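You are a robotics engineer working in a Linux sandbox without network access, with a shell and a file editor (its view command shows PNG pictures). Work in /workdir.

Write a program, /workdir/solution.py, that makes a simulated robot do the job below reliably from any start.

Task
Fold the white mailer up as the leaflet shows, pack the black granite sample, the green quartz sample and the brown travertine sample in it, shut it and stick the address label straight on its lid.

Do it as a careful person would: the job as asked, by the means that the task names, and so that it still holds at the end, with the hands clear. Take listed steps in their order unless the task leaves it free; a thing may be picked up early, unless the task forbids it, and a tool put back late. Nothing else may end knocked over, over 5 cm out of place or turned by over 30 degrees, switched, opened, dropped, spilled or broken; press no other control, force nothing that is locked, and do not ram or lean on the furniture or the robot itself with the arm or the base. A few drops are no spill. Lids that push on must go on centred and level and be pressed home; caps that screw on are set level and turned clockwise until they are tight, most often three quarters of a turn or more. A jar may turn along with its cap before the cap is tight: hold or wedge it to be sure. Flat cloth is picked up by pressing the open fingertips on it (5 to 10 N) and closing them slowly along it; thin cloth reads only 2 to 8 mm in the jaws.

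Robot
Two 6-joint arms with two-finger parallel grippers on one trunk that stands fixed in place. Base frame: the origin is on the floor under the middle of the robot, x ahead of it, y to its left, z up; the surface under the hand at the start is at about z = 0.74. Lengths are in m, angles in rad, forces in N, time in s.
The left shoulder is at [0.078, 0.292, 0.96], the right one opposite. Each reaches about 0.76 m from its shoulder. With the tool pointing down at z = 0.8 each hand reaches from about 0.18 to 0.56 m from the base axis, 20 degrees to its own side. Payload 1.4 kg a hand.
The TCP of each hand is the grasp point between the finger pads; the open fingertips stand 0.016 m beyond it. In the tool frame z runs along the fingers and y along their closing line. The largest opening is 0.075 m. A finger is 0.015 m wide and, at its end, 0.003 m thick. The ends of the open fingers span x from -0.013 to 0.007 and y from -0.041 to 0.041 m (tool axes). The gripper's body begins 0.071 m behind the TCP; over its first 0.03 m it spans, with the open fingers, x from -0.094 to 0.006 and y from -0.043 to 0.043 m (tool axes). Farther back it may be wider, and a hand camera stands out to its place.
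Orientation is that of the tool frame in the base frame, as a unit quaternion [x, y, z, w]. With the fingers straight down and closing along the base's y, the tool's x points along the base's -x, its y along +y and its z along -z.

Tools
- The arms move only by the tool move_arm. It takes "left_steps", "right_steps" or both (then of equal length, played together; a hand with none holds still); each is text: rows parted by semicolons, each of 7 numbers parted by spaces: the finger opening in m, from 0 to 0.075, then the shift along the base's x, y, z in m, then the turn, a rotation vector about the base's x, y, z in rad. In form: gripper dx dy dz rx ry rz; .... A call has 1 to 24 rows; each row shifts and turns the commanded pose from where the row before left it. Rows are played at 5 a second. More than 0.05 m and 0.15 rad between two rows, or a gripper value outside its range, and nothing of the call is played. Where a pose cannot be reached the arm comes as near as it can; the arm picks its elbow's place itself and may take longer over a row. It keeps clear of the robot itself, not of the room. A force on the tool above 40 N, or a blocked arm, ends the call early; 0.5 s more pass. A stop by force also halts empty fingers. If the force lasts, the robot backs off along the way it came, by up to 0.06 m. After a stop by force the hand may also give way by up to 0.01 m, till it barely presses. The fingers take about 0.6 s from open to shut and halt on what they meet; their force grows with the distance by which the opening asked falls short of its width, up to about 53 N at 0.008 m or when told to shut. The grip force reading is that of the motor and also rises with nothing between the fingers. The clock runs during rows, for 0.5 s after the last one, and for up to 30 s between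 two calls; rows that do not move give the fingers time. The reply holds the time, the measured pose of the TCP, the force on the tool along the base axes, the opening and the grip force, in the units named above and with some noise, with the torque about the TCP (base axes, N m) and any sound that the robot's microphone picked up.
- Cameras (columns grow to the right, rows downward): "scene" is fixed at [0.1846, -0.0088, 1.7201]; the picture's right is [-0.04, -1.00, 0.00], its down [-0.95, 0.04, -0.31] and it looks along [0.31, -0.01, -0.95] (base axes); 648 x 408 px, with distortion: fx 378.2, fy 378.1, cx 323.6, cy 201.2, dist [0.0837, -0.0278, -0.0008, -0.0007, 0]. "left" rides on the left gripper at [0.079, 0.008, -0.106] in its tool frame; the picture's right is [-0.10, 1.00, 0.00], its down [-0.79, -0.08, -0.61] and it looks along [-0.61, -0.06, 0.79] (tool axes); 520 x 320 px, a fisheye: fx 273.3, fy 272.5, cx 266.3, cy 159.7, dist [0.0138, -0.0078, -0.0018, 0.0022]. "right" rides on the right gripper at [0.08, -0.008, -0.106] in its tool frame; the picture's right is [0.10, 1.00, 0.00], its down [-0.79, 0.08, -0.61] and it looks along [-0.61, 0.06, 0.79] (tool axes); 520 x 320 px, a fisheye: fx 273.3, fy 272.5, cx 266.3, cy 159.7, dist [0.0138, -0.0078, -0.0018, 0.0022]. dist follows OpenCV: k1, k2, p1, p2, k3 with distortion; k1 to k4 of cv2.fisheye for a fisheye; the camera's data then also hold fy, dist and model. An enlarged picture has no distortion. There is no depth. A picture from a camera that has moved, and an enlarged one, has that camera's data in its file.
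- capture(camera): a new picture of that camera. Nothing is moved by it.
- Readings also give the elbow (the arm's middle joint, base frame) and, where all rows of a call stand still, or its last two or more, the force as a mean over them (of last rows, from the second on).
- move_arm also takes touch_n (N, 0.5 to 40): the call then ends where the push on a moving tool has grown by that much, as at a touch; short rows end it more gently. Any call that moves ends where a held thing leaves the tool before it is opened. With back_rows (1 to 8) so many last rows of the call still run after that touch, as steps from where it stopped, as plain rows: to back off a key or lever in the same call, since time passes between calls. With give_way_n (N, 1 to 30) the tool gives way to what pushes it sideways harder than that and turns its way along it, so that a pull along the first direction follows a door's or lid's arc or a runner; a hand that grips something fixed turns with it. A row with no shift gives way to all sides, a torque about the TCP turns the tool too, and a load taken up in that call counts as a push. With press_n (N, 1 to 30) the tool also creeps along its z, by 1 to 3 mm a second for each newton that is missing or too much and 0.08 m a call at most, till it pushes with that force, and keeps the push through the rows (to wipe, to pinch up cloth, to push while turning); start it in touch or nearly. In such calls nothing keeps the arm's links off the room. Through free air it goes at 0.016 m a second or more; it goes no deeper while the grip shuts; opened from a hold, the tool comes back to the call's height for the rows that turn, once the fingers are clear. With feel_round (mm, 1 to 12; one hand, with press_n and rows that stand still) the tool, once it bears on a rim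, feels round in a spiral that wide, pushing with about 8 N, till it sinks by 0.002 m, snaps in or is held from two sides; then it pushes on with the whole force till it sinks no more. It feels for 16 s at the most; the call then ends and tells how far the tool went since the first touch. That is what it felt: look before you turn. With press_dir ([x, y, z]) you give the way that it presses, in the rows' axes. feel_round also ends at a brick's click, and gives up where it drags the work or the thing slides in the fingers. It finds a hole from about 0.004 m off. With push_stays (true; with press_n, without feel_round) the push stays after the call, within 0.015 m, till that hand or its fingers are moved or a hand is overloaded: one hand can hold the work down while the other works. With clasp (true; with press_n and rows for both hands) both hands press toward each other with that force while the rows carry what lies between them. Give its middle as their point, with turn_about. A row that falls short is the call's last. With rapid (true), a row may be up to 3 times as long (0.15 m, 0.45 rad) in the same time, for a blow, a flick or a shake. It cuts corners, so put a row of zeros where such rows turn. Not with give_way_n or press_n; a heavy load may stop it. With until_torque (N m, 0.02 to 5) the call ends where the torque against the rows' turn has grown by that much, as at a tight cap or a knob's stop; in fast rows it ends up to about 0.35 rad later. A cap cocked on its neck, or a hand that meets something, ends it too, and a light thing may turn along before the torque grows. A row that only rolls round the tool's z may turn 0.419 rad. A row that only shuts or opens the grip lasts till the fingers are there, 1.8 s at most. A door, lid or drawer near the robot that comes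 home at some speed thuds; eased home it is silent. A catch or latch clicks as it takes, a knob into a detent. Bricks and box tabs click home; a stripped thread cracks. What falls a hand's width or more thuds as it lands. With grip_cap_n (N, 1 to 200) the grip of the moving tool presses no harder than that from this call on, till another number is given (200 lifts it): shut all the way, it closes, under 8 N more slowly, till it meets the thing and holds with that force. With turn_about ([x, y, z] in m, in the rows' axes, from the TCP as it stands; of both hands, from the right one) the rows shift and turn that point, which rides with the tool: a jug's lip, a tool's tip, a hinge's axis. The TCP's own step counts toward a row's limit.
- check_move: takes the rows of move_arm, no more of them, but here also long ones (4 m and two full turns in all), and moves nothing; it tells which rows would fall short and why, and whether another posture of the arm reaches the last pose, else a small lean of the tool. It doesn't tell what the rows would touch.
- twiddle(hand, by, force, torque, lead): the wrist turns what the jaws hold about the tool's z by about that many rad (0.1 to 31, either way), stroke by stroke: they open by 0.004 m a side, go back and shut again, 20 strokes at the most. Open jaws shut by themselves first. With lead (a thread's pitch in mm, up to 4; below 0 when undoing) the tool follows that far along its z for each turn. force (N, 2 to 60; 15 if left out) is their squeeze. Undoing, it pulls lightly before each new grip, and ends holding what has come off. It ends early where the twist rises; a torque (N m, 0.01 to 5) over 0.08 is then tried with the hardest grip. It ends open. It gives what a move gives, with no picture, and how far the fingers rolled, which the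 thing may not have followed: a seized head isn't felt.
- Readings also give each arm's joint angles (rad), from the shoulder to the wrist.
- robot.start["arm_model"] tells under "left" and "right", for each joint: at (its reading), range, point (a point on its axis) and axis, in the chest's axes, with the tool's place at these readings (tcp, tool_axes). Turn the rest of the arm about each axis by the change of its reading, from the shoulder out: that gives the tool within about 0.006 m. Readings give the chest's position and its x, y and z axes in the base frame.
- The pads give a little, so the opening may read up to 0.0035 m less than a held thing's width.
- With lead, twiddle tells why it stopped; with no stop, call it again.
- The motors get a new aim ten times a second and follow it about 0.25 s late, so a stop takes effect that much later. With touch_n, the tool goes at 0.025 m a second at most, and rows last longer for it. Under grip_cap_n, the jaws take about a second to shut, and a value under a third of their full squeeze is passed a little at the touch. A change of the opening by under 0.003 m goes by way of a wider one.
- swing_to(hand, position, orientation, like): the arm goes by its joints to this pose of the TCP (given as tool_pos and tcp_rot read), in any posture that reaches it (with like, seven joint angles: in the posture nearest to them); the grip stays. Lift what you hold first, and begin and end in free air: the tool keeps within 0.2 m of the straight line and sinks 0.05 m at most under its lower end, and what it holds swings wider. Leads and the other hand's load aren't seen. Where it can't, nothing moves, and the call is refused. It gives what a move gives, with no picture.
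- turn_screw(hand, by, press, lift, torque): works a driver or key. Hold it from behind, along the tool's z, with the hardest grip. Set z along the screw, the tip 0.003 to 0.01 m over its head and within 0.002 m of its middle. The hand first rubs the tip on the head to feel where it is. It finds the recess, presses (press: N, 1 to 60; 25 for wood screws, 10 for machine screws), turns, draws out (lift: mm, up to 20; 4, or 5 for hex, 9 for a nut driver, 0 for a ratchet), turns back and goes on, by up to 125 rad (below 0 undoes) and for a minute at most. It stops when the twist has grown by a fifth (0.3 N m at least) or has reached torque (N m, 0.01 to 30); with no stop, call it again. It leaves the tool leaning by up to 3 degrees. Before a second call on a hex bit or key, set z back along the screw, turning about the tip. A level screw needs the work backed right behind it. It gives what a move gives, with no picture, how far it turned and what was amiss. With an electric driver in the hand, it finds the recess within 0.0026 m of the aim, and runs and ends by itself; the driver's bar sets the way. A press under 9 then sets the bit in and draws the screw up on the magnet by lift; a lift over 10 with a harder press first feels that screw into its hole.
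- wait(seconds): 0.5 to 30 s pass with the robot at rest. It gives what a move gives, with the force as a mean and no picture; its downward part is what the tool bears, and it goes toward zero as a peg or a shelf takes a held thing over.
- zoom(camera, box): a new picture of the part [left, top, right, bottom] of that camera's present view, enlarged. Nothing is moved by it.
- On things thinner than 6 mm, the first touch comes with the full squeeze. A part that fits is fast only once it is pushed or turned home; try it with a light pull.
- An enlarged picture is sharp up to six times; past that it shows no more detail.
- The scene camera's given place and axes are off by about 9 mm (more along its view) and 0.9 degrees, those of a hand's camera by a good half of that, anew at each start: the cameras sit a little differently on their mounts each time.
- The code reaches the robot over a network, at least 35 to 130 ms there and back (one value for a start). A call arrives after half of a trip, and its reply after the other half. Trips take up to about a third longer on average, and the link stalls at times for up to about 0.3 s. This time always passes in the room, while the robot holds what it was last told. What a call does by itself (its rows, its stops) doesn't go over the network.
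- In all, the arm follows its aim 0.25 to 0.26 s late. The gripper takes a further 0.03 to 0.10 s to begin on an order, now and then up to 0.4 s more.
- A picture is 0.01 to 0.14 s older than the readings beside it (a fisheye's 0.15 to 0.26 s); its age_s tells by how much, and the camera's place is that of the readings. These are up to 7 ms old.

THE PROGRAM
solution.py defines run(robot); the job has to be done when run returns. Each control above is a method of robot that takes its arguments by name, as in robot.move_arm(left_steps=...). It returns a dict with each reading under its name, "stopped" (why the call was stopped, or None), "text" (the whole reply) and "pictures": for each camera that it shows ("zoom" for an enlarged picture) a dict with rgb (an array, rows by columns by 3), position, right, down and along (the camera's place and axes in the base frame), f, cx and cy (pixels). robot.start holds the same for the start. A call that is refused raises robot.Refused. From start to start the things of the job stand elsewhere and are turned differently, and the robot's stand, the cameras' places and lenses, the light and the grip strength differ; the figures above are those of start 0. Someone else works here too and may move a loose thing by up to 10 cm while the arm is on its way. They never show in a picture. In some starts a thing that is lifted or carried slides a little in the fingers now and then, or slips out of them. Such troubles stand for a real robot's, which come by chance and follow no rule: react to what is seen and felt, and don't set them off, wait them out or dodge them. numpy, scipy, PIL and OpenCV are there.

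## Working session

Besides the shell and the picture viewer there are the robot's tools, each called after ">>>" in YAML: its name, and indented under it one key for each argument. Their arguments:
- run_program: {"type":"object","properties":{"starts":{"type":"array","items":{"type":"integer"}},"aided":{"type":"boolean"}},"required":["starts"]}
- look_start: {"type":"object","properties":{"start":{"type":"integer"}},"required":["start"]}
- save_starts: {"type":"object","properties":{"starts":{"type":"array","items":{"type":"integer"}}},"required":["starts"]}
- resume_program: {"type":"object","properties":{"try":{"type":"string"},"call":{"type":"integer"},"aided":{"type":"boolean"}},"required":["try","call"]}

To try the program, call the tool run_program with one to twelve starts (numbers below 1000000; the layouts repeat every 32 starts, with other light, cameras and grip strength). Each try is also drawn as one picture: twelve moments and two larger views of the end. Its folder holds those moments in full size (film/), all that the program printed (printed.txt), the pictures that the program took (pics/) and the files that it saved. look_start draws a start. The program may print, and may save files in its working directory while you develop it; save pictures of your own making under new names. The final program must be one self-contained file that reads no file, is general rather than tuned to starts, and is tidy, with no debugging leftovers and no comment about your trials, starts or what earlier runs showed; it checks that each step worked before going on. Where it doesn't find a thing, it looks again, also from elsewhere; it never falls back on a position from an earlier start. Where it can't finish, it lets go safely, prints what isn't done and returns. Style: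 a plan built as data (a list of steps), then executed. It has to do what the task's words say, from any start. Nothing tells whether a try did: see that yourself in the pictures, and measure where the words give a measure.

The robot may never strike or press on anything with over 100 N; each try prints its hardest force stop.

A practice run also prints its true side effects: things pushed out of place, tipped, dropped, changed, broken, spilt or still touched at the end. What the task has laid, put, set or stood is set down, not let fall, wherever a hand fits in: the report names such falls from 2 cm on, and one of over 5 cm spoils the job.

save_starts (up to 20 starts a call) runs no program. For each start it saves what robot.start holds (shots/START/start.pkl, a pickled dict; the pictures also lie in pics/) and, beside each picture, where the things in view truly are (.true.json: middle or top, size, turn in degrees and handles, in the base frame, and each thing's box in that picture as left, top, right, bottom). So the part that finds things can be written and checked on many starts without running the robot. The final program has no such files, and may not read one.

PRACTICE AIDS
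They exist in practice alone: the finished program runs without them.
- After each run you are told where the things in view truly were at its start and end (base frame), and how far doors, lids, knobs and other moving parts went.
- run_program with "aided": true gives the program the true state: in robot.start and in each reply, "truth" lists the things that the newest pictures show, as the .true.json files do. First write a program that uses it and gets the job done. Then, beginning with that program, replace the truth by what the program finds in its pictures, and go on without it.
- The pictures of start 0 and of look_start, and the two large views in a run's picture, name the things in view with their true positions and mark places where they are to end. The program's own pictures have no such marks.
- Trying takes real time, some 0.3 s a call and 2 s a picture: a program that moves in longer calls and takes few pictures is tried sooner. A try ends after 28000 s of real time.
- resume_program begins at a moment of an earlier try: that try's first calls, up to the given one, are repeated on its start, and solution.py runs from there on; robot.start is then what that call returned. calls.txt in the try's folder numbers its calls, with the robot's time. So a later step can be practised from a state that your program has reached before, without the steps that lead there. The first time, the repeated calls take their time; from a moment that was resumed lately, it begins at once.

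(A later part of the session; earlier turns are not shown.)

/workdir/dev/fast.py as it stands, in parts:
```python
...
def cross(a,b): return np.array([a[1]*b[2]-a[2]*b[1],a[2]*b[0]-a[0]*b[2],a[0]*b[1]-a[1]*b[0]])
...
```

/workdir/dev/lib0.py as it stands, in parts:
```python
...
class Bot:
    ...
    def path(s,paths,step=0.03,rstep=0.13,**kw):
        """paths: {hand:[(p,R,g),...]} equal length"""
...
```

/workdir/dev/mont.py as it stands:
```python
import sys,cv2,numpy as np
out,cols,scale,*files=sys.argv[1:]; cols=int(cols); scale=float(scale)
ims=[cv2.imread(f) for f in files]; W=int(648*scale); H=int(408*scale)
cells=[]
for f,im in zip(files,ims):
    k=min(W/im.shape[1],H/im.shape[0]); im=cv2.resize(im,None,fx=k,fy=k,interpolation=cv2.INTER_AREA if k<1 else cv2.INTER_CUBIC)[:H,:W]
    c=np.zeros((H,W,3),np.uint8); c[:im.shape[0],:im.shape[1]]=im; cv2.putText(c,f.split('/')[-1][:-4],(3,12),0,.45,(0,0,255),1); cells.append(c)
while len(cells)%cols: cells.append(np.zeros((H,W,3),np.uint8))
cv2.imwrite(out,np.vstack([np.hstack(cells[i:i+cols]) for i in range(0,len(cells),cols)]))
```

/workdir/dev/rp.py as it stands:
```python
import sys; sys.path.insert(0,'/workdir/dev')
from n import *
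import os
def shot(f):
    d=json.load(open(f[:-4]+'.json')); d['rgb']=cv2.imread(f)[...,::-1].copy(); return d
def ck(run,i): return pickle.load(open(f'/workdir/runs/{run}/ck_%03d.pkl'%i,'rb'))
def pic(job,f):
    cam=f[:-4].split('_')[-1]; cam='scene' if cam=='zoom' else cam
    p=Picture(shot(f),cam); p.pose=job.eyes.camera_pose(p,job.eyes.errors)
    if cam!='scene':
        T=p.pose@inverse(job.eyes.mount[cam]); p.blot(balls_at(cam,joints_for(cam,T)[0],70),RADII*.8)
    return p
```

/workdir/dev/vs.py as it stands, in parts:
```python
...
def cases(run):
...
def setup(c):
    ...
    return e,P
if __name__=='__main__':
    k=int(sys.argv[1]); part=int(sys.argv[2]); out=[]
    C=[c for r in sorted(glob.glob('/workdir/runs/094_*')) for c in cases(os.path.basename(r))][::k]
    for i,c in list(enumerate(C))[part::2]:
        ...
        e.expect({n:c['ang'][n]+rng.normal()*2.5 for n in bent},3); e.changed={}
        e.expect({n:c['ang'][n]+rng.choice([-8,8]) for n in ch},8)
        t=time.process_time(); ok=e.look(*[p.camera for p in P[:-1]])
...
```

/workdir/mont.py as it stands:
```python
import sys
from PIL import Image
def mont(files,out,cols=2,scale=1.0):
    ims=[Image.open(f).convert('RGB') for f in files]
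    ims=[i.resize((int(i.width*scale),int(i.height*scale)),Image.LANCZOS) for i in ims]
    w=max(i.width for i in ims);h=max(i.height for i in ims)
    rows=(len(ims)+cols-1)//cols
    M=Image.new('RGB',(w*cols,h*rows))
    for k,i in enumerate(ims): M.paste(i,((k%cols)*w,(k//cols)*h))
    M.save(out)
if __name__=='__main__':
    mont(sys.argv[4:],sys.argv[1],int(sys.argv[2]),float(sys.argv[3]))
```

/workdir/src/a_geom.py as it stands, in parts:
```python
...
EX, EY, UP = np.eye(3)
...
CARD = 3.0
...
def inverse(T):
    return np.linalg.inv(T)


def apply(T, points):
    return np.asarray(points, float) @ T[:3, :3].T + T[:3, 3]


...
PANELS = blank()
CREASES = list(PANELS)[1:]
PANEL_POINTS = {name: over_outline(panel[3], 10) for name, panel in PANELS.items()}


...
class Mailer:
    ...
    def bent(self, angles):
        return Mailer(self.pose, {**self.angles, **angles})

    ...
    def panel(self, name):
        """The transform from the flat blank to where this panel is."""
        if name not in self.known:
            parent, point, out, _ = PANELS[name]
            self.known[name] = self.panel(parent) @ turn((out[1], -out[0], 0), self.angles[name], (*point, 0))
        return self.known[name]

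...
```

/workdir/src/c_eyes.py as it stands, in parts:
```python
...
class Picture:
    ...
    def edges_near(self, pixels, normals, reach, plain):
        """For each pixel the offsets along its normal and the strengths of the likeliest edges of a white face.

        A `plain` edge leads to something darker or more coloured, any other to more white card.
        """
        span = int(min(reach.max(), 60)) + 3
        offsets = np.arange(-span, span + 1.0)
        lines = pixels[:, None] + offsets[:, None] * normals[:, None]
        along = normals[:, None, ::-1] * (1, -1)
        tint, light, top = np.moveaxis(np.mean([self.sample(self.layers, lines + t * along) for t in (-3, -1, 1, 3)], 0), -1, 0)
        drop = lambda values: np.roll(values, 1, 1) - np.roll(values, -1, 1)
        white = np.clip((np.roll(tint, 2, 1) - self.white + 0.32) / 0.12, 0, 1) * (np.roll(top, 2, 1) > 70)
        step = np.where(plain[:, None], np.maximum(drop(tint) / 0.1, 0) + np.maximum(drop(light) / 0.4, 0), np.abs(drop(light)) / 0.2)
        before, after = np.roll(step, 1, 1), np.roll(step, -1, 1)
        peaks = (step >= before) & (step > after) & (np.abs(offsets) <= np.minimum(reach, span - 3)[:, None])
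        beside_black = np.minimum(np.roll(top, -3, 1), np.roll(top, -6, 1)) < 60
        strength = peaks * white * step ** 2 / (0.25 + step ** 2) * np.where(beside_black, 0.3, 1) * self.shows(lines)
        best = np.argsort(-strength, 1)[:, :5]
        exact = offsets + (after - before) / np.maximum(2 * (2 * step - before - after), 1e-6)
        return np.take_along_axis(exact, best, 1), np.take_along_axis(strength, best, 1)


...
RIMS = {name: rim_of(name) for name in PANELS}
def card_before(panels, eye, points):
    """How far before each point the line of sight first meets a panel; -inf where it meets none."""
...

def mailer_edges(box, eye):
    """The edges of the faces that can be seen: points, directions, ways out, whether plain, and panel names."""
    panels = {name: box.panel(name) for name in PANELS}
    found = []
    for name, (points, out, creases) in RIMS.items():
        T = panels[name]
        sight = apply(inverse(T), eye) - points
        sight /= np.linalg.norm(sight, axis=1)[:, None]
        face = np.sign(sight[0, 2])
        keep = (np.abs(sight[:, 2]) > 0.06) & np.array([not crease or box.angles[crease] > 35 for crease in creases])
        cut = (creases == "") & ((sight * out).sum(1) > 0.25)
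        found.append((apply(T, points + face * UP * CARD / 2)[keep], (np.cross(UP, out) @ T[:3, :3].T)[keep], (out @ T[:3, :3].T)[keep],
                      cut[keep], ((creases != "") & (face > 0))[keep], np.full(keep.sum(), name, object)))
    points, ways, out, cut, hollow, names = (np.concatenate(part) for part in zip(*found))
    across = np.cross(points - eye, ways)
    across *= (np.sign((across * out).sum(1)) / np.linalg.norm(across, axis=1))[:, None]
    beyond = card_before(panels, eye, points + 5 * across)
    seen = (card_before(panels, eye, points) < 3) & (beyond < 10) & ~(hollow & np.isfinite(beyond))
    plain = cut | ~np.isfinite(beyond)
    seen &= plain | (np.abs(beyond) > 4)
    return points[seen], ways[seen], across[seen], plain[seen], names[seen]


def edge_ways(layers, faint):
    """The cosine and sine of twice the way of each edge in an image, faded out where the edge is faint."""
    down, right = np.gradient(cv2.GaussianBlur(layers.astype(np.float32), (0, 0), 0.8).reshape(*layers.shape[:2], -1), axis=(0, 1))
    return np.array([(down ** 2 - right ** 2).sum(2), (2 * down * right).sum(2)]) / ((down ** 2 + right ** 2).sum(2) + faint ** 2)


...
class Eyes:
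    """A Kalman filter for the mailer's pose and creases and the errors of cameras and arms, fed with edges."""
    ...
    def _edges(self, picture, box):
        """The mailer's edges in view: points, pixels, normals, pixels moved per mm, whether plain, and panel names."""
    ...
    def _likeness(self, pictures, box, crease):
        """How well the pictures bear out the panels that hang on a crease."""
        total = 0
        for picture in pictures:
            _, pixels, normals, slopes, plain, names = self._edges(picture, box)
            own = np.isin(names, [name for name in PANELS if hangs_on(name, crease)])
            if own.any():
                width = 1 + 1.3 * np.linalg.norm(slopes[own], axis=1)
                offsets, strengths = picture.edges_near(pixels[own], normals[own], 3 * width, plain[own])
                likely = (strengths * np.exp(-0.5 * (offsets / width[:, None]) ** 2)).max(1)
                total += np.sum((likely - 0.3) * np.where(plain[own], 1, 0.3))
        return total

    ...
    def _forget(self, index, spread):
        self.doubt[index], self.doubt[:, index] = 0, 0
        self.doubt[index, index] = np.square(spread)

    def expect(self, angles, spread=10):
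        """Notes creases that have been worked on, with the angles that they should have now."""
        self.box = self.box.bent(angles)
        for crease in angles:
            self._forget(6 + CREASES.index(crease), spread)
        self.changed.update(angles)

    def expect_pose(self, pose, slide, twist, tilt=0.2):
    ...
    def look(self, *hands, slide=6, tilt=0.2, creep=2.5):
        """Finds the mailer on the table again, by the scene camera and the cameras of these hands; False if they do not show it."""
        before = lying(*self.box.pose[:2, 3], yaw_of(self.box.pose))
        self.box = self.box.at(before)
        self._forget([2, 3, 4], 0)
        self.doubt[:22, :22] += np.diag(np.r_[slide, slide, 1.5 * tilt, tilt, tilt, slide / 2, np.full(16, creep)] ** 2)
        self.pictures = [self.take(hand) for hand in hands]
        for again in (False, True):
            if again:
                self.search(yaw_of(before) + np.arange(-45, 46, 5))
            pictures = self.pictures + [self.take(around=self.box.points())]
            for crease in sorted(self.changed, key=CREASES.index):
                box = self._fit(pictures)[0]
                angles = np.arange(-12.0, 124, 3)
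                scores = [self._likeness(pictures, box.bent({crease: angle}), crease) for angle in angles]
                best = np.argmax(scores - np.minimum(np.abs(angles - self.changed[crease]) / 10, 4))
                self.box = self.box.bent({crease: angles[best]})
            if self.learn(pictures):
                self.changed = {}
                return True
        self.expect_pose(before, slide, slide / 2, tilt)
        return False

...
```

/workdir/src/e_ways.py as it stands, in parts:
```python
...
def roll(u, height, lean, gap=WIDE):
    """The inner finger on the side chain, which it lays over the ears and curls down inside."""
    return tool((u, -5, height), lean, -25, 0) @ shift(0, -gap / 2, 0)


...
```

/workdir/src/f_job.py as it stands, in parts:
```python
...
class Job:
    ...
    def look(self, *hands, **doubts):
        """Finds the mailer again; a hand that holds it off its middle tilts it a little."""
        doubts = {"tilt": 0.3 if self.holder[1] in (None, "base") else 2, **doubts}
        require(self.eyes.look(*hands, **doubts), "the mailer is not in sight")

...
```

```bash
cd /workdir; cp src/c_eyes.py dev/c_old.py; python3 - <<'EOF'
p='/workdir/src/c_eyes.py'; s=open(p).read()
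a=s.index('def mailer_edges'); b=s.index('def edge_ways')
s=s[:a]+'''def mailer_edges(box, eye):
    """The edges of white faces that can be seen: points, directions, ways out, whether plain, and panel names."""
    panels = {name: box.panel(name) for name in PANELS}
    found = []
    for name, (points, out, creases) in RIMS.items():
        T = panels[name]
        sight = apply(inverse(T), eye) - points
        sight /= np.linalg.norm(sight, axis=1)[:, None]
        face = np.sign(sight[0, 2]) * UP
        cut = (creases == "") & ((sight * out).sum(1) > 0.25)
        near = cut | (np.abs(sight[:, 2]) > 0.06) & np.array([not crease or box.angles[crease] > 35 for crease in creases])
        away = (out - cut[:, None] * face) @ T[:3, :3].T
        for keep, side in ((near, 1), (cut & (T[2, 2] < 0.9), -1)):
            found.append([part[keep] for part in (apply(T, points + side * face * CARD / 2), np.cross(UP, out) @ T[:3, :3].T, side * away,
                                                  cut, (creases != "") & (face[2] > 0), np.full(len(points), name, object))])
    points, ways, away, cut, hollow, names = (np.concatenate(part) for part in zip(*found))
    across = np.cross(points - eye, ways)
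    across *= (np.sign((across * away).sum(1)) / np.linalg.norm(across, axis=1))[:, None]
    within, here, beyond = (card_before(panels, eye, points + off * across) for off in (-3, 0, 5))
    seen = np.isfinite(within) & (here < 3) & (cut | (beyond < 10)) & ~(hollow & np.isfinite(beyond))
    plain = cut | ~np.isfinite(beyond)
    seen &= plain | (np.abs(beyond) > 4)
    return points[seen], ways[seen], across[seen], plain[seen], names[seen]


'''+s[b:]
s=s.replace('''        white = np.clip((np.roll(tint, 2, 1) - self.white + 0.32) / 0.12, 0, 1) * (np.roll(top, 2, 1) > 70)
        step = np.where(plain[:, None], np.maximum(drop(tint) / 0.1, 0) + np.maximum(drop(light) / 0.4, 0), np.abs(drop(light)) / 0.2)
''','''        white = np.clip((tint - self.white + 0.32) / 0.12, 0, 1) * (top > 70)
        white = np.maximum(np.roll(white, 2, 1), np.roll(white, -2, 1) * ~plain[:, None])
        step = np.where(plain[:, None], np.maximum(drop(tint) / 0.1, 0) + np.maximum(drop(light) / 0.4, 0),
                        np.abs(drop(tint)) / 0.2 + np.abs(drop(light)) / 0.2)
''')
s=s.replace('''                angles = np.arange(-12.0, 124, 3)
                scores = [self._likeness(pictures, box.bent({crease: angle}), crease) for angle in angles]
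                best = np.argmax(scores - np.minimum(np.abs(angles - self.changed[crease]) / 10, 4))
''','''                angles, expected = self.changed[crease]
                scores = [self._likeness(pictures, box.bent({crease: angle}), crease) for angle in angles]
                best = np.argmax(scores - np.minimum(np.abs(angles - expected) / 10, 4))
''')
s=s.replace('''        self.box = self.box.bent(angles)
        for crease in angles:
            self._forget(6 + CREASES.index(crease), spread)
        self.changed.update(angles)
''','''        for crease, angle in angles.items():
            ends = sorted((angle, self.box.angles[crease]))
            self.changed[crease] = np.arange(max(ends[0] - 2.5 * spread, -10), min(ends[1] + 2.5 * spread, 96 if crease in ENDS else 124), 2.5), angle
            self._forget(6 + CREASES.index(crease), spread)
        self.box = self.box.bent(angles)
''')
open(p,'w').write(s)
p='/workdir/src/a_geom.py'; s=open(p).read()
s=s.replace('''CREASES = list(PANELS)[1:]
''','''CREASES = list(PANELS)[1:]
ENDS = ("front", "back")
''')
open(p,'w').write(s)
p='/workdir/dev/vs.py'; s=open(p).read()
s=s.replace("e.expect({n:c['ang'][n]+rng.choice([-8,8]) for n in ch},8)","e.box=e.box.bent({n:0 for n in ch}); e.expect({n:c['ang'][n]+rng.choice([-8,8]) for n in ch},8)")
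open(p,'w').write(s)
EOF
cd dev; time (python3 vs.py 2 0 > /tmp/a0 & python3 vs.py 2 1 > /tmp/a1; wait); cat /tmp/a0 /tmp/a1
```

```text
6 0 194 False 0.52 back:-6 LFE*:+6 24.2s
8 0 243 True 0.86 RI*:+4 2.4s
16 1 207 True 0.71 LBE*:-42 7.3s
18 1 238 True 0.68 RFE*:+4 4.8s
20 1 276 True 0.65 RFE*:+5 7.5s
26 10 283 True 0.67 LBE:+5 4.0s
28 10 316 False 0.53 front*:-100 13.2s
36 12 290 False 0.53 7.3s
40 3 184 True 0.68 LBE*:-39 3.7s
50 4 278 True 0.61 LFE*:+6 5.5s
52 4 308 False 0.53 7.9s
30 median [0.4 0.2 1. ] 90% [1.  0.8 5.6] >4 [1 1 7]
7 0 210 True 0.55 RFE*:+6 12.3s
9 0 257 False 0.50 LBE:-4 RFE*:-8 15.2s
19 1 260 False 0.49 9.5s
27 10 300 False 0.54 11.3s
29 10 333 True 0.89 RFE*:-75 2.1s
43 3 228 True 0.73 RFE*:+12 5.5s
45 3 267 True 0.57 RFE*:+9 3.8s
51 4 291 True 0.68 LFE:+6 4.1s
53 4 324 True 0.62 front*:-5 RFE*:+9 3.8s
29 median [0.5 0.3 1. ] 90% [0.9 0.8 8.7] >4 [1 0 6]
real	3m12.081s
user	6m19.605s
sys	0m0.414s
```

```bash
cd /workdir/dev; cat > vv.py <<'EOF'
from vs import *
def overlay(e,P,box,scale=2,only=None):
    ims=[]
    for p in P:
        im=cv2.resize(p.shot['rgb'][...,::-1],None,fx=scale,fy=scale,interpolation=cv2.INTER_CUBIC).copy()
        pts,px,nr,sl,plain,names=e._edges(p,box); w=1+1.3*np.linalg.norm(sl,axis=1)
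        if len(px):
            off,st=p.edges_near(px,nr,3*w,plain); lk=(st*np.exp(-.5*(off/w[:,None])**2)).max(1)
            for q,n,pl,l in zip(px,nr,plain,lk):
                c=((0,200,0) if l>.3 else (0,0,255)) if pl else ((255,200,0) if l>.3 else (255,0,255)); a=tuple(int(x) for x in (q+.5)*scale)
                cv2.circle(im,a,1,c,-1); cv2.line(im,a,tuple(int(x) for x in (q+.5)*scale+4*n),c,1)
        ims.append(im)
    h=max(i.shape[0] for i in ims); return np.hstack([np.pad(i,((0,h-i.shape[0]),(0,0),(0,0))) for i in ims])
if __name__=='__main__':
    C=[c for r in sorted(glob.glob('/workdir/runs/094_*')) for c in cases(os.path.basename(r))][::2]; rows=[]
    for i in map(int,sys.argv[1:]):
        c=C[i]; e,P=setup(c); e.expect({n:a for n,a in c['ang'].items() if a>20},.5); e.changed={}; e.look(*[p.camera for p in P[:-1]],creep=.3); print(i,c['ang'],e.support)
        rows.append(overlay(e,P,e.box))
    w=max(r.shape[1] for r in rows); cv2.imwrite('/tmp/v.png',np.vstack([np.pad(r,((0,0),(0,w-r.shape[1]),(0,0))) for r in rows]))
EOF
python3 vv.py 16 43
```

```text
16 {'front': 71.0, 'back': 59.0, 'flap': 2.0, 'left back ear': 82.0, 'left front ear': 82.0, 'right front ear': 82.0} 0.6883852691218131
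43 {'front': 72.0, 'back': 65.0, 'flap': 3.0, 'left back ear': 83.0, 'left front ear': 83.0, 'right outer': 48.0, 'right back ear': 82.0, 'right front ear': 82.0} 0.7171464330413017
```

View /tmp/v.png

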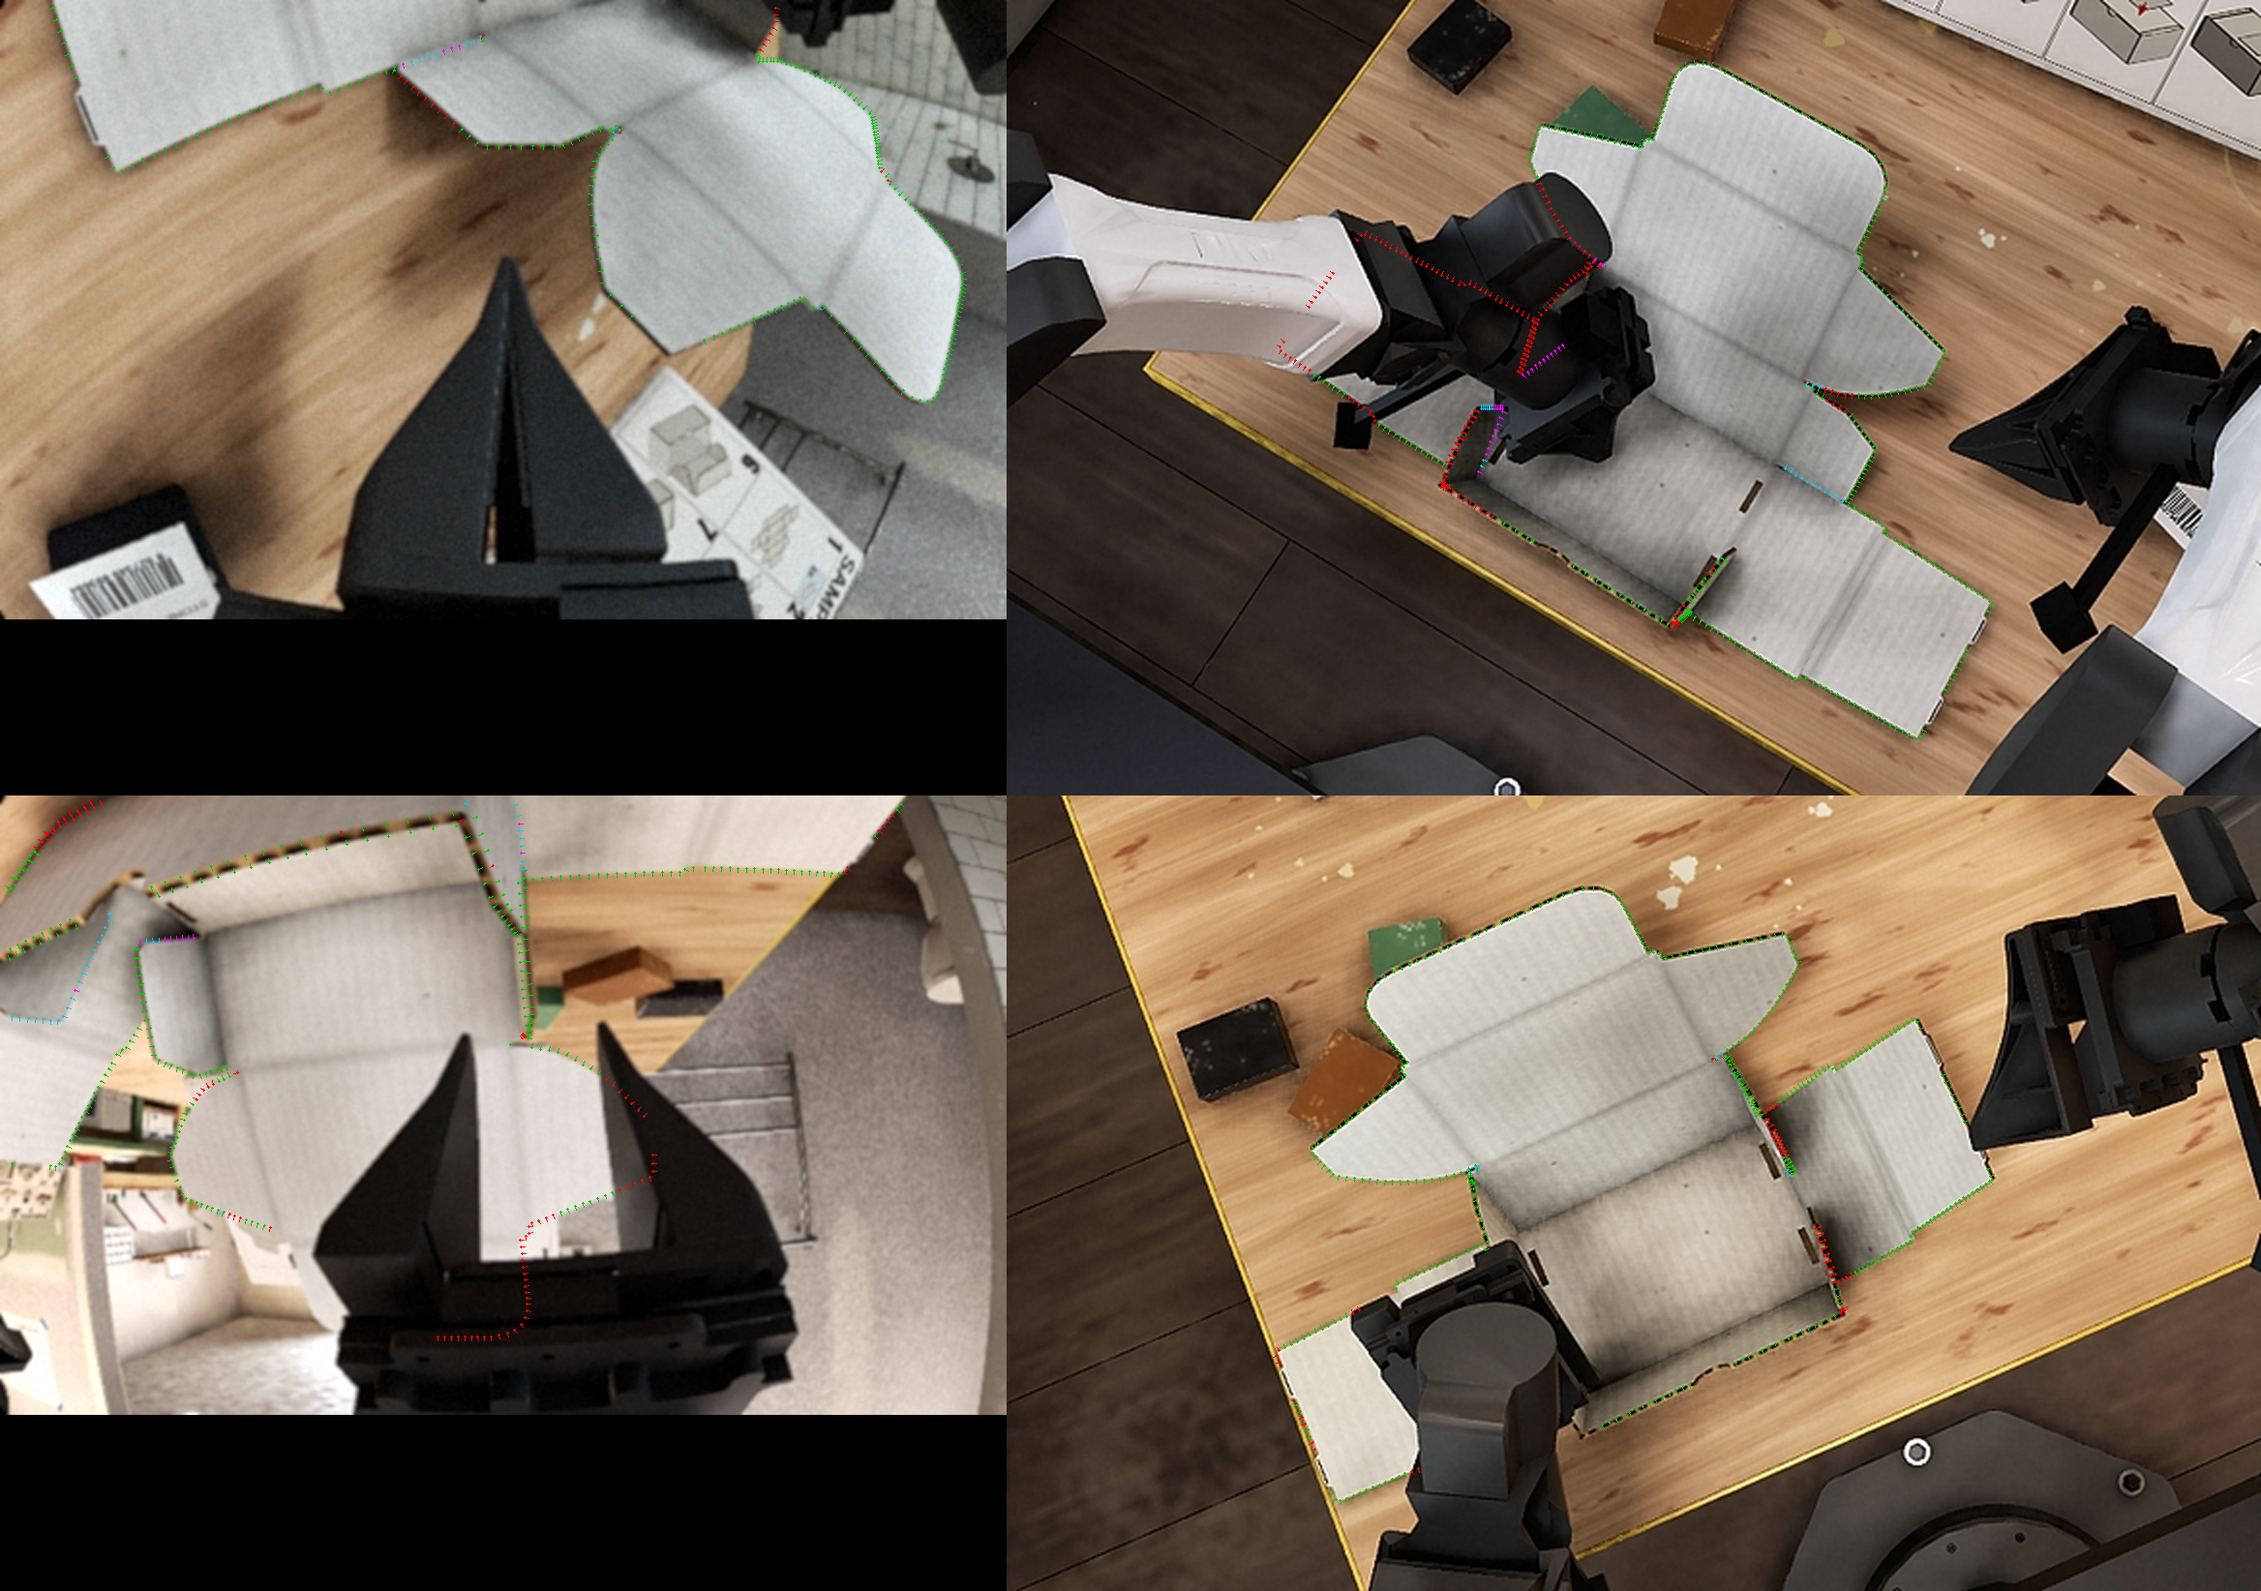

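```bash
cd /workdir; python3 - <<'EOF'
p='/workdir/src/c_eyes.py'; s=open(p).read()
s=s.replace("np.argmax(scores - np.minimum(np.abs(angles - expected) / 10, 4))","np.argmax(np.maximum(scores, 0) - np.minimum(np.abs(angles - expected) / 8, 4))")
s=s.replace("np.sum((likely - 0.3) * np.where(plain[own], 1, 0.3))","np.sum((likely - 0.4) * np.where(plain[own], 1, 0.3))")
open(p,'w').write(s)
EOF
cd dev; cat > /tmp/t.py <<'EOF'
from vs import *
part=int(sys.argv[1])
for r in sorted(glob.glob('/workdir/runs/094_*'))[part::2]:
    prev={}
    for c in cases(os.path.basename(r)):
        new=[n for n,a in c['ang'].items() if ('ear' in n or n in ENDS or 'outer' in n) and a>20 and prev.get(n,0)<20]; prev=c['ang']
        if not new: continue
        e,P=setup(c); e.box=e.box.bent({n:0 for n in new}); e.expect({n:{'front':77,'back':60}.get(n,45 if 'outer' in n else 76) for n in new}); ch=dict(e.changed)
        like=Eyes._likeness; S=[]
        e._likeness=lambda *a:(S.append(like(e,*a)),S[-1])[1]
        ok=e.look(*[p.camera for p in P[:-1]]); ang=ch[sorted(new,key=CREASES.index)[0]][0]; S=np.array(S[:len(ang)]); tr=c['ang'][sorted(new,key=CREASES.index)[0]]
        print(r[-2:],c['n'],int(ok),'%.2f'%e.support,*['%s=%.0f%+.0f'%(sh(n),c['ang'][n],e.box.angles[n]-c['ang'][n]) for n in new],'true %.0f other %.0f'%(S[abs(ang-tr)<6].max(),S[abs(ang-tr)>12].max()),end=' | ')
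    print()
EOF
(PYTHONPATH=. python3 /tmp/t.py 0 > /tmp/a0 & PYTHONPATH=. python3 /tmp/t.py 1 > /tmp/a1; wait); cat /tmp/a0 /tmp/a1
```

```text
Traceback (most recent call last):
  File "/tmp/t.py", line 1, in <module>
    from vs import *
  File "/workdir/dev/vs.py", line 2, in <module>
    from rp import *
  File "/workdir/dev/rp.py", line 2, in <module>
    from n import *
  File "/workdir/dev/n.py", line 2, in <module>
    for _f in sorted(glob.glob('/workdir/src/[a-y]_*.py')): exec(compile(open(_f).read(),_f,'exec'))
                                                            ~~~~^^^^^^^^^^^^^^^^^^^^^^^^^^^^^^^^^^^^
  File "/workdir/src/a_geom.py", line 8, in <module>
    import cv2
ModuleNotFoundError: No module named 'cv2'
Traceback (most recent call last):
  File "/tmp/t.py", line 1, in <module>
    from vs import *
  File "/workdir/dev/vs.py", line 2, in <module>
    from rp import *
  File "/workdir/dev/rp.py", line 2, in <module>
    from n import *
  File "/workdir/dev/n.py", line 2, in <module>
    for _f in sorted(glob.glob('/workdir/src/[a-y]_*.py')): exec(compile(open(_f).read(),_f,'exec'))
                                                            ~~~~^^^^^^^^^^^^^^^^^^^^^^^^^^^^^^^^^^^^
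  File "/workdir/src/a_geom.py", line 8, in <module>
    import cv2
ModuleNotFoundError: No module named 'cv2'
```

```bash
cd /workdir/dev; cp /tmp/t.py vs2.py; (python3 vs2.py 0 > /tmp/a0 & python3 vs2.py 1 > /tmp/a1; wait); cat /tmp/a0 /tmp/a1
```

```text
t0 107 1 0.92 front=76+1 back=61-1 true 36 other -10 | t0 128 1 0.64 LFE=82+1 true 32 other 5 | t0 141 1 0.77 LBE=81+1 true 53 other 12 | t0 164 1 0.61 RFE=83+0 true 16 other -6 | t0 177 1 0.70 RBE=82+1 true 32 other -16 | t0 194 1 0.57 RO=48-0 true 28 other -46 | 
10 213 1 0.93 front=77+0 back=61-0 true 35 other -29 | 10 234 1 0.66 LFE=83+1 true 13 other -4 | 10 247 1 0.71 LBE=83+1 true 32 other -7 | 10 270 1 0.60 RFE=83+1 true 18 other -5 | 10 283 1 0.67 RBE=82+1 true 37 other -12 | 10 300 0 0.54 RO=48-0 true 32 other -42 | 

t3 136 1 0.90 front=77+1 back=61-0 true 38 other -30 | t3 157 1 0.77 LFE=83+0 true 31 other -2 | t3 170 1 0.74 LBE=83+1 true 49 other 0 | t3 193 1 0.59 RFE=82+1 true 10 other -9 | t3 206 1 0.68 RBE=82+1 true 32 other -3 | t3 223 1 0.56 RO=48-0 true 33 other -33 | 

t1 122 1 0.92 front=77+0 back=61+0 true 63 other -27 | t1 143 1 0.74 LFE=82+1 true 34 other -0 | t1 156 1 0.79 LBE=82+1 true 59 other -7 | t1 179 1 0.65 RFE=44-0 true 21 other -2 | t1 216 1 0.65 RBE=82+1 true 38 other -10 | t1 233 0 0.48 RO=48-0 true 15 other -48 | 
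12 208 1 0.79 front=78-0 back=61-0 true 30 other -26 | 12 229 1 0.56 LFE=80+1 true 31 other 4 | 12 242 1 0.65 LBE=82+1 true 51 other -5 | 12 265 1 0.56 RFE=44+2 true 5 other -2 | 

t4 221 1 0.89 front=79+0 back=62+0 true 36 other -10 | t4 242 1 0.73 LFE=74+1 true 25 other -5 | t4 255 1 0.77 LBE=83+1 true 44 other -7 | t4 278 1 0.62 RFE=81+1 true 20 other -11 | t4 291 1 0.69 RBE=80+1 true 35 other -6 | t4 308 0 0.53 RO=48-0 true 30 other -18 | 
t7 256 1 0.94 front=76+1 back=61-1 true 35 other -26 | t7 277 1 0.65 LFE=82+1 true 7 other 8 | 
```

```bash
cd /workdir; ls runs/094_start2/pics runs/094_start13/pics | grep png | tr '\n' ' '; cat runs/094_start2/log.txt | cut -c1-150 | head; python3 dev/mont.py /tmp/v.png 2 1.3 runs/094_start2/pics/005_scene.png runs/094_start13/pics/005_scene.png
```

```text
000_left.png 000_right.png 000_scene.png 004_scene.png 005_zoom.png 006_scene.png 007_zoom.png 008_scene.png 009_scene.png 010_zoom.png 011_zoom.png 013_scene.png 014_zoom.png 015_scene.png 016_scene.png 000_left.png 000_right.png 000_scene.png 004_scene.png 005_zoom.png 006_scene.png 007_zoom.png 008_scene.png 009_scene.png 010_zoom.png 011_zoom.png 013_scene.png 014_zoom.png 015_scene.png 016_scene.png [0 0s] == 0 survey
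[4 5s] look  0.94  (311 75 -110)  | err (1 9 0)  0.1s
[7 5s] TROUBLE a sample is not in sight survey:133 require:11
[7 5s]     L (290 400 921) d (-0 0 1 0 0 0) F (0 -0 -1) g75.1
[7 5s]     R (290 -400 919) d (-0 -0 -1 -0 0 -0) F (2 -0 0) g75.1
[7 5s]   T  (311 75 742) (-110 0 0) 
[9 5s] look  0.94  (311 75 -110)  | err (0 9 0) LFE:+9 RFE:+9? 6.4s
[9 5s] == 0 survey
[10 5s] look  0.94  (311 75 -110)  | err (-1 9 0) LFE:+10 RFE:+9? 0.1s
[13 5s] TROUBLE a sample is not in sight survey:133 require:11[ WARN:0@0.007] global loadsave.cpp:275 findDecoder imread_('runs/094_start2/pics/005_scene.png'): can't open/read file: check file path/integrity
[ WARN:0@0.007] global loadsave.cpp:275 findDecoder imread_('runs/094_start13/pics/005_scene.png'): can't open/read file: check file path/integrity
Traceback (most recent call last):
  File "/workdir/dev/mont.py", line 6, in <module>
    k=min(W/im.shape[1],H/im.shape[0]); im=cv2.resize(im,None,fx=k,fy=k,interpolation=cv2.INTER_AREA if k<1 else cv2.INTER_CUBIC)[:H,:W]
            ^^^^^^^^
AttributeError: 'NoneType' object has no attribute 'shape'
```

View /tmp/v.png

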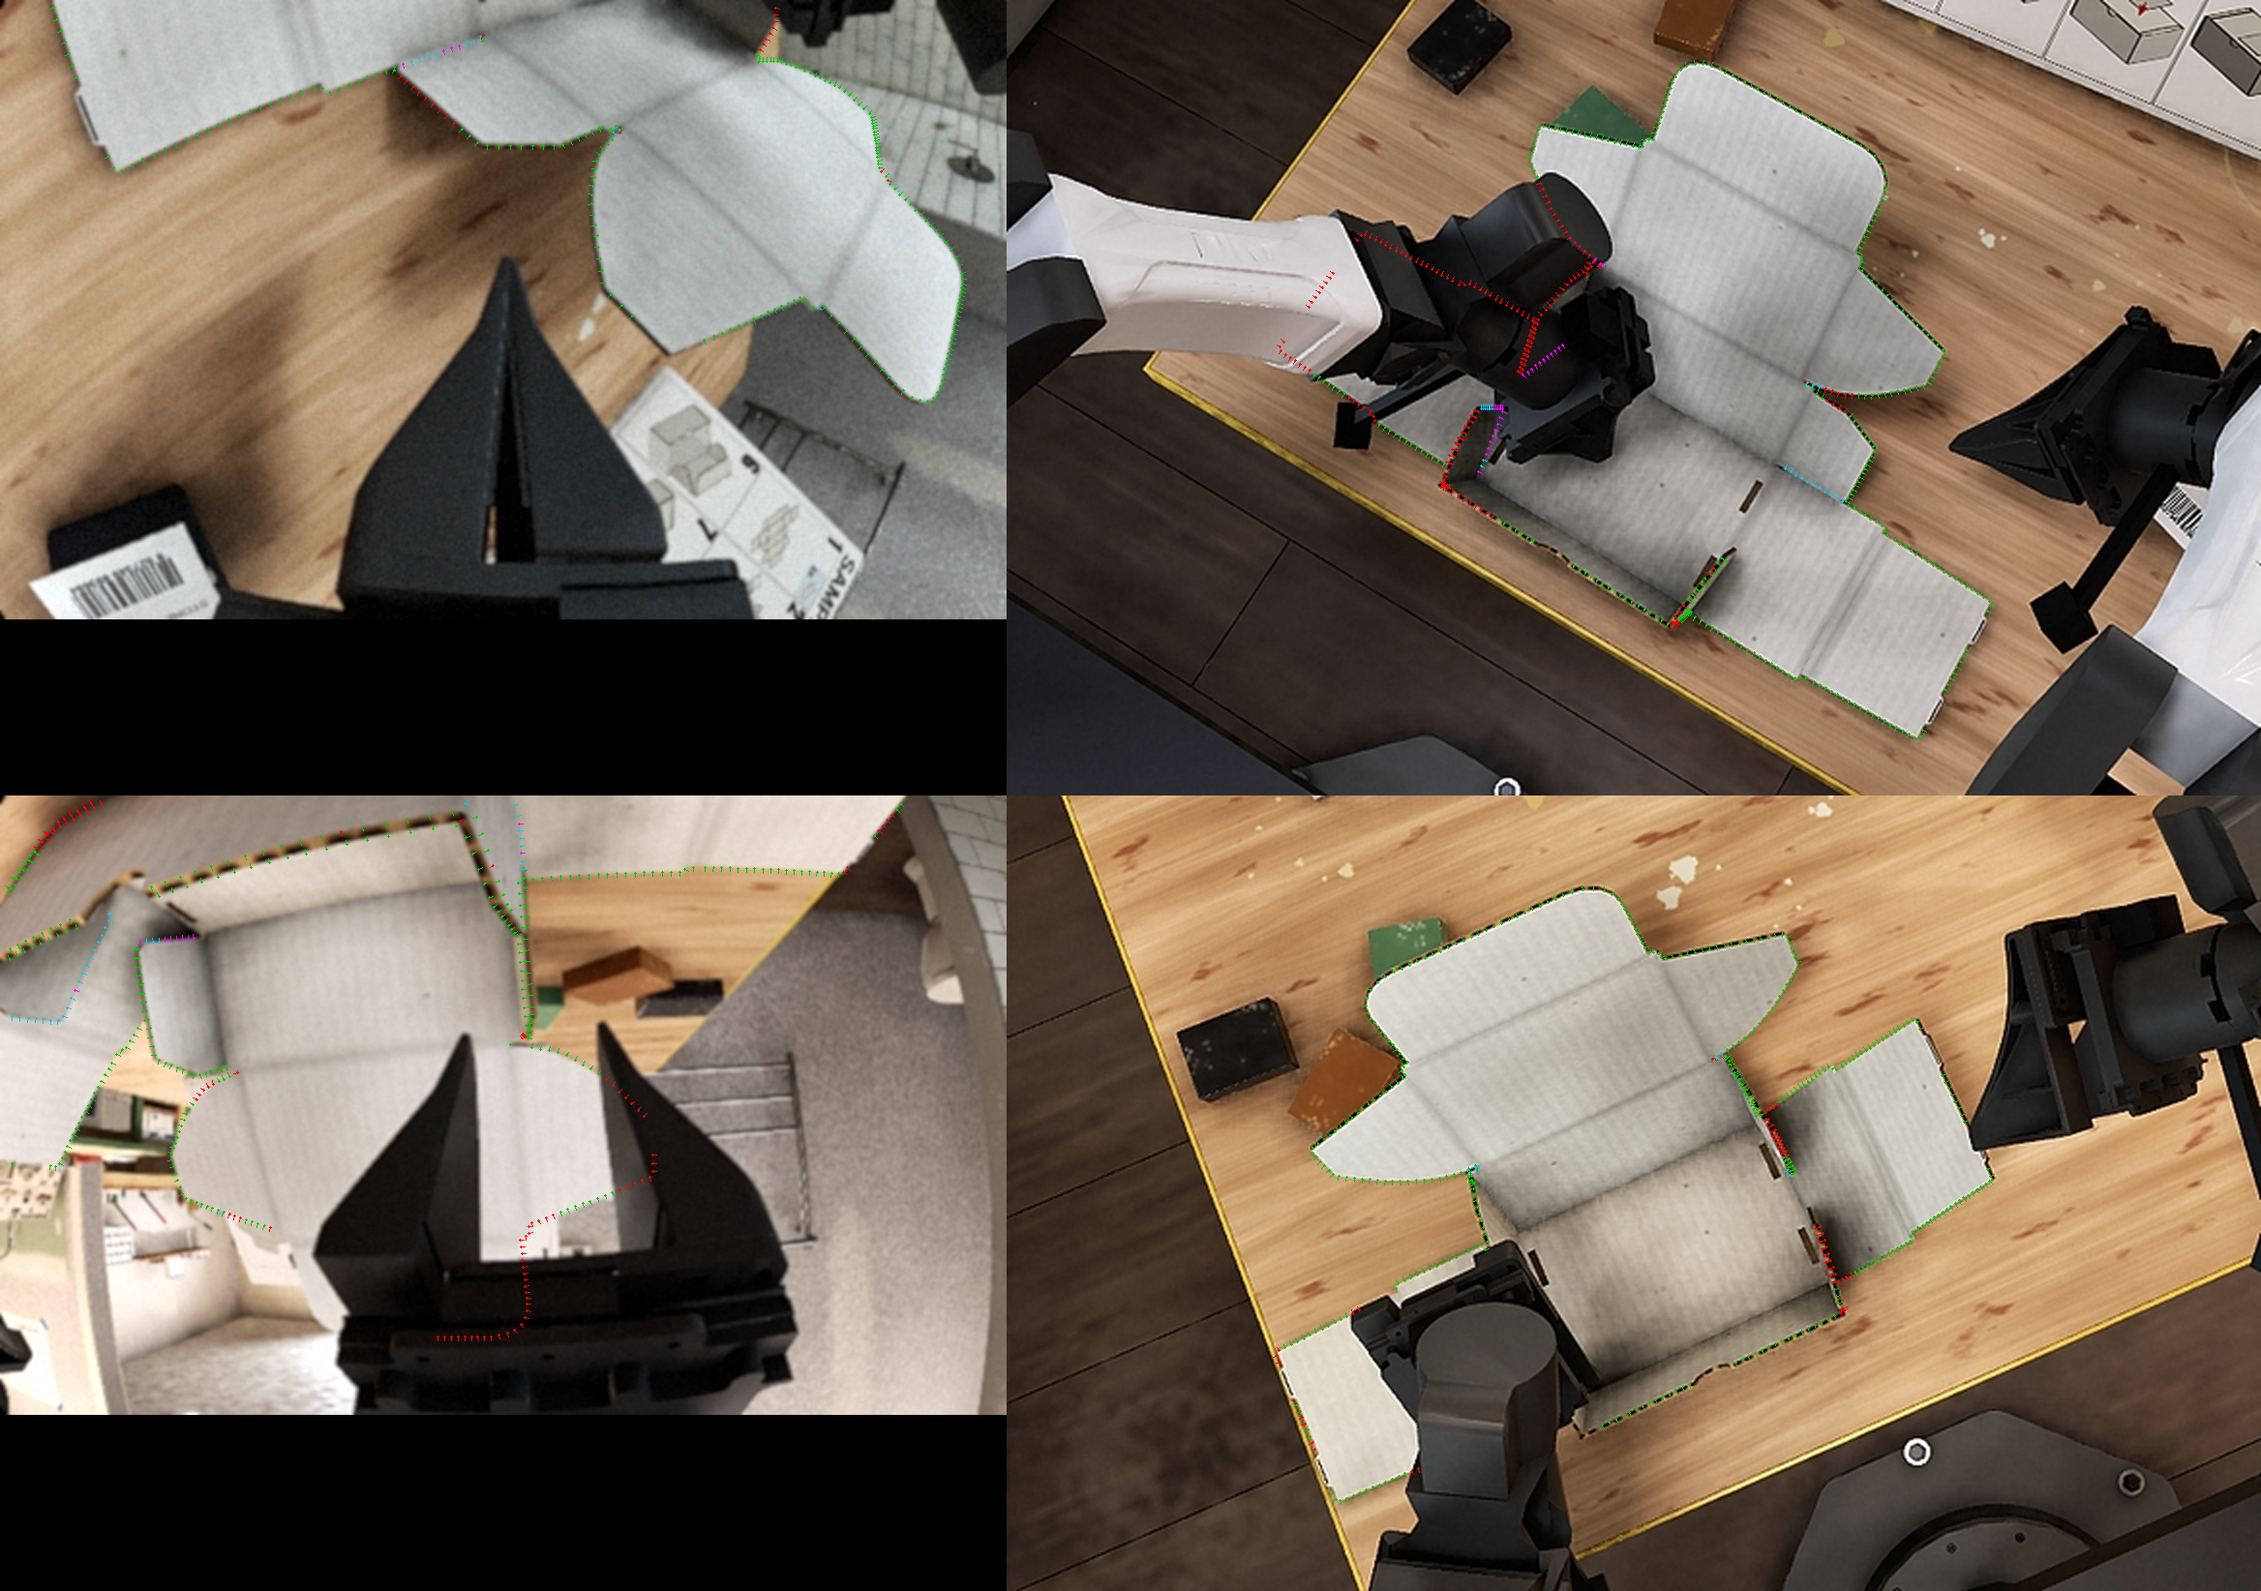

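```bash
cd /workdir; python3 dev/mont.py /tmp/w.png 2 1 runs/094_start2/pics/008_scene.png runs/094_start13/pics/008_scene.png
```

```text
(no output)
```

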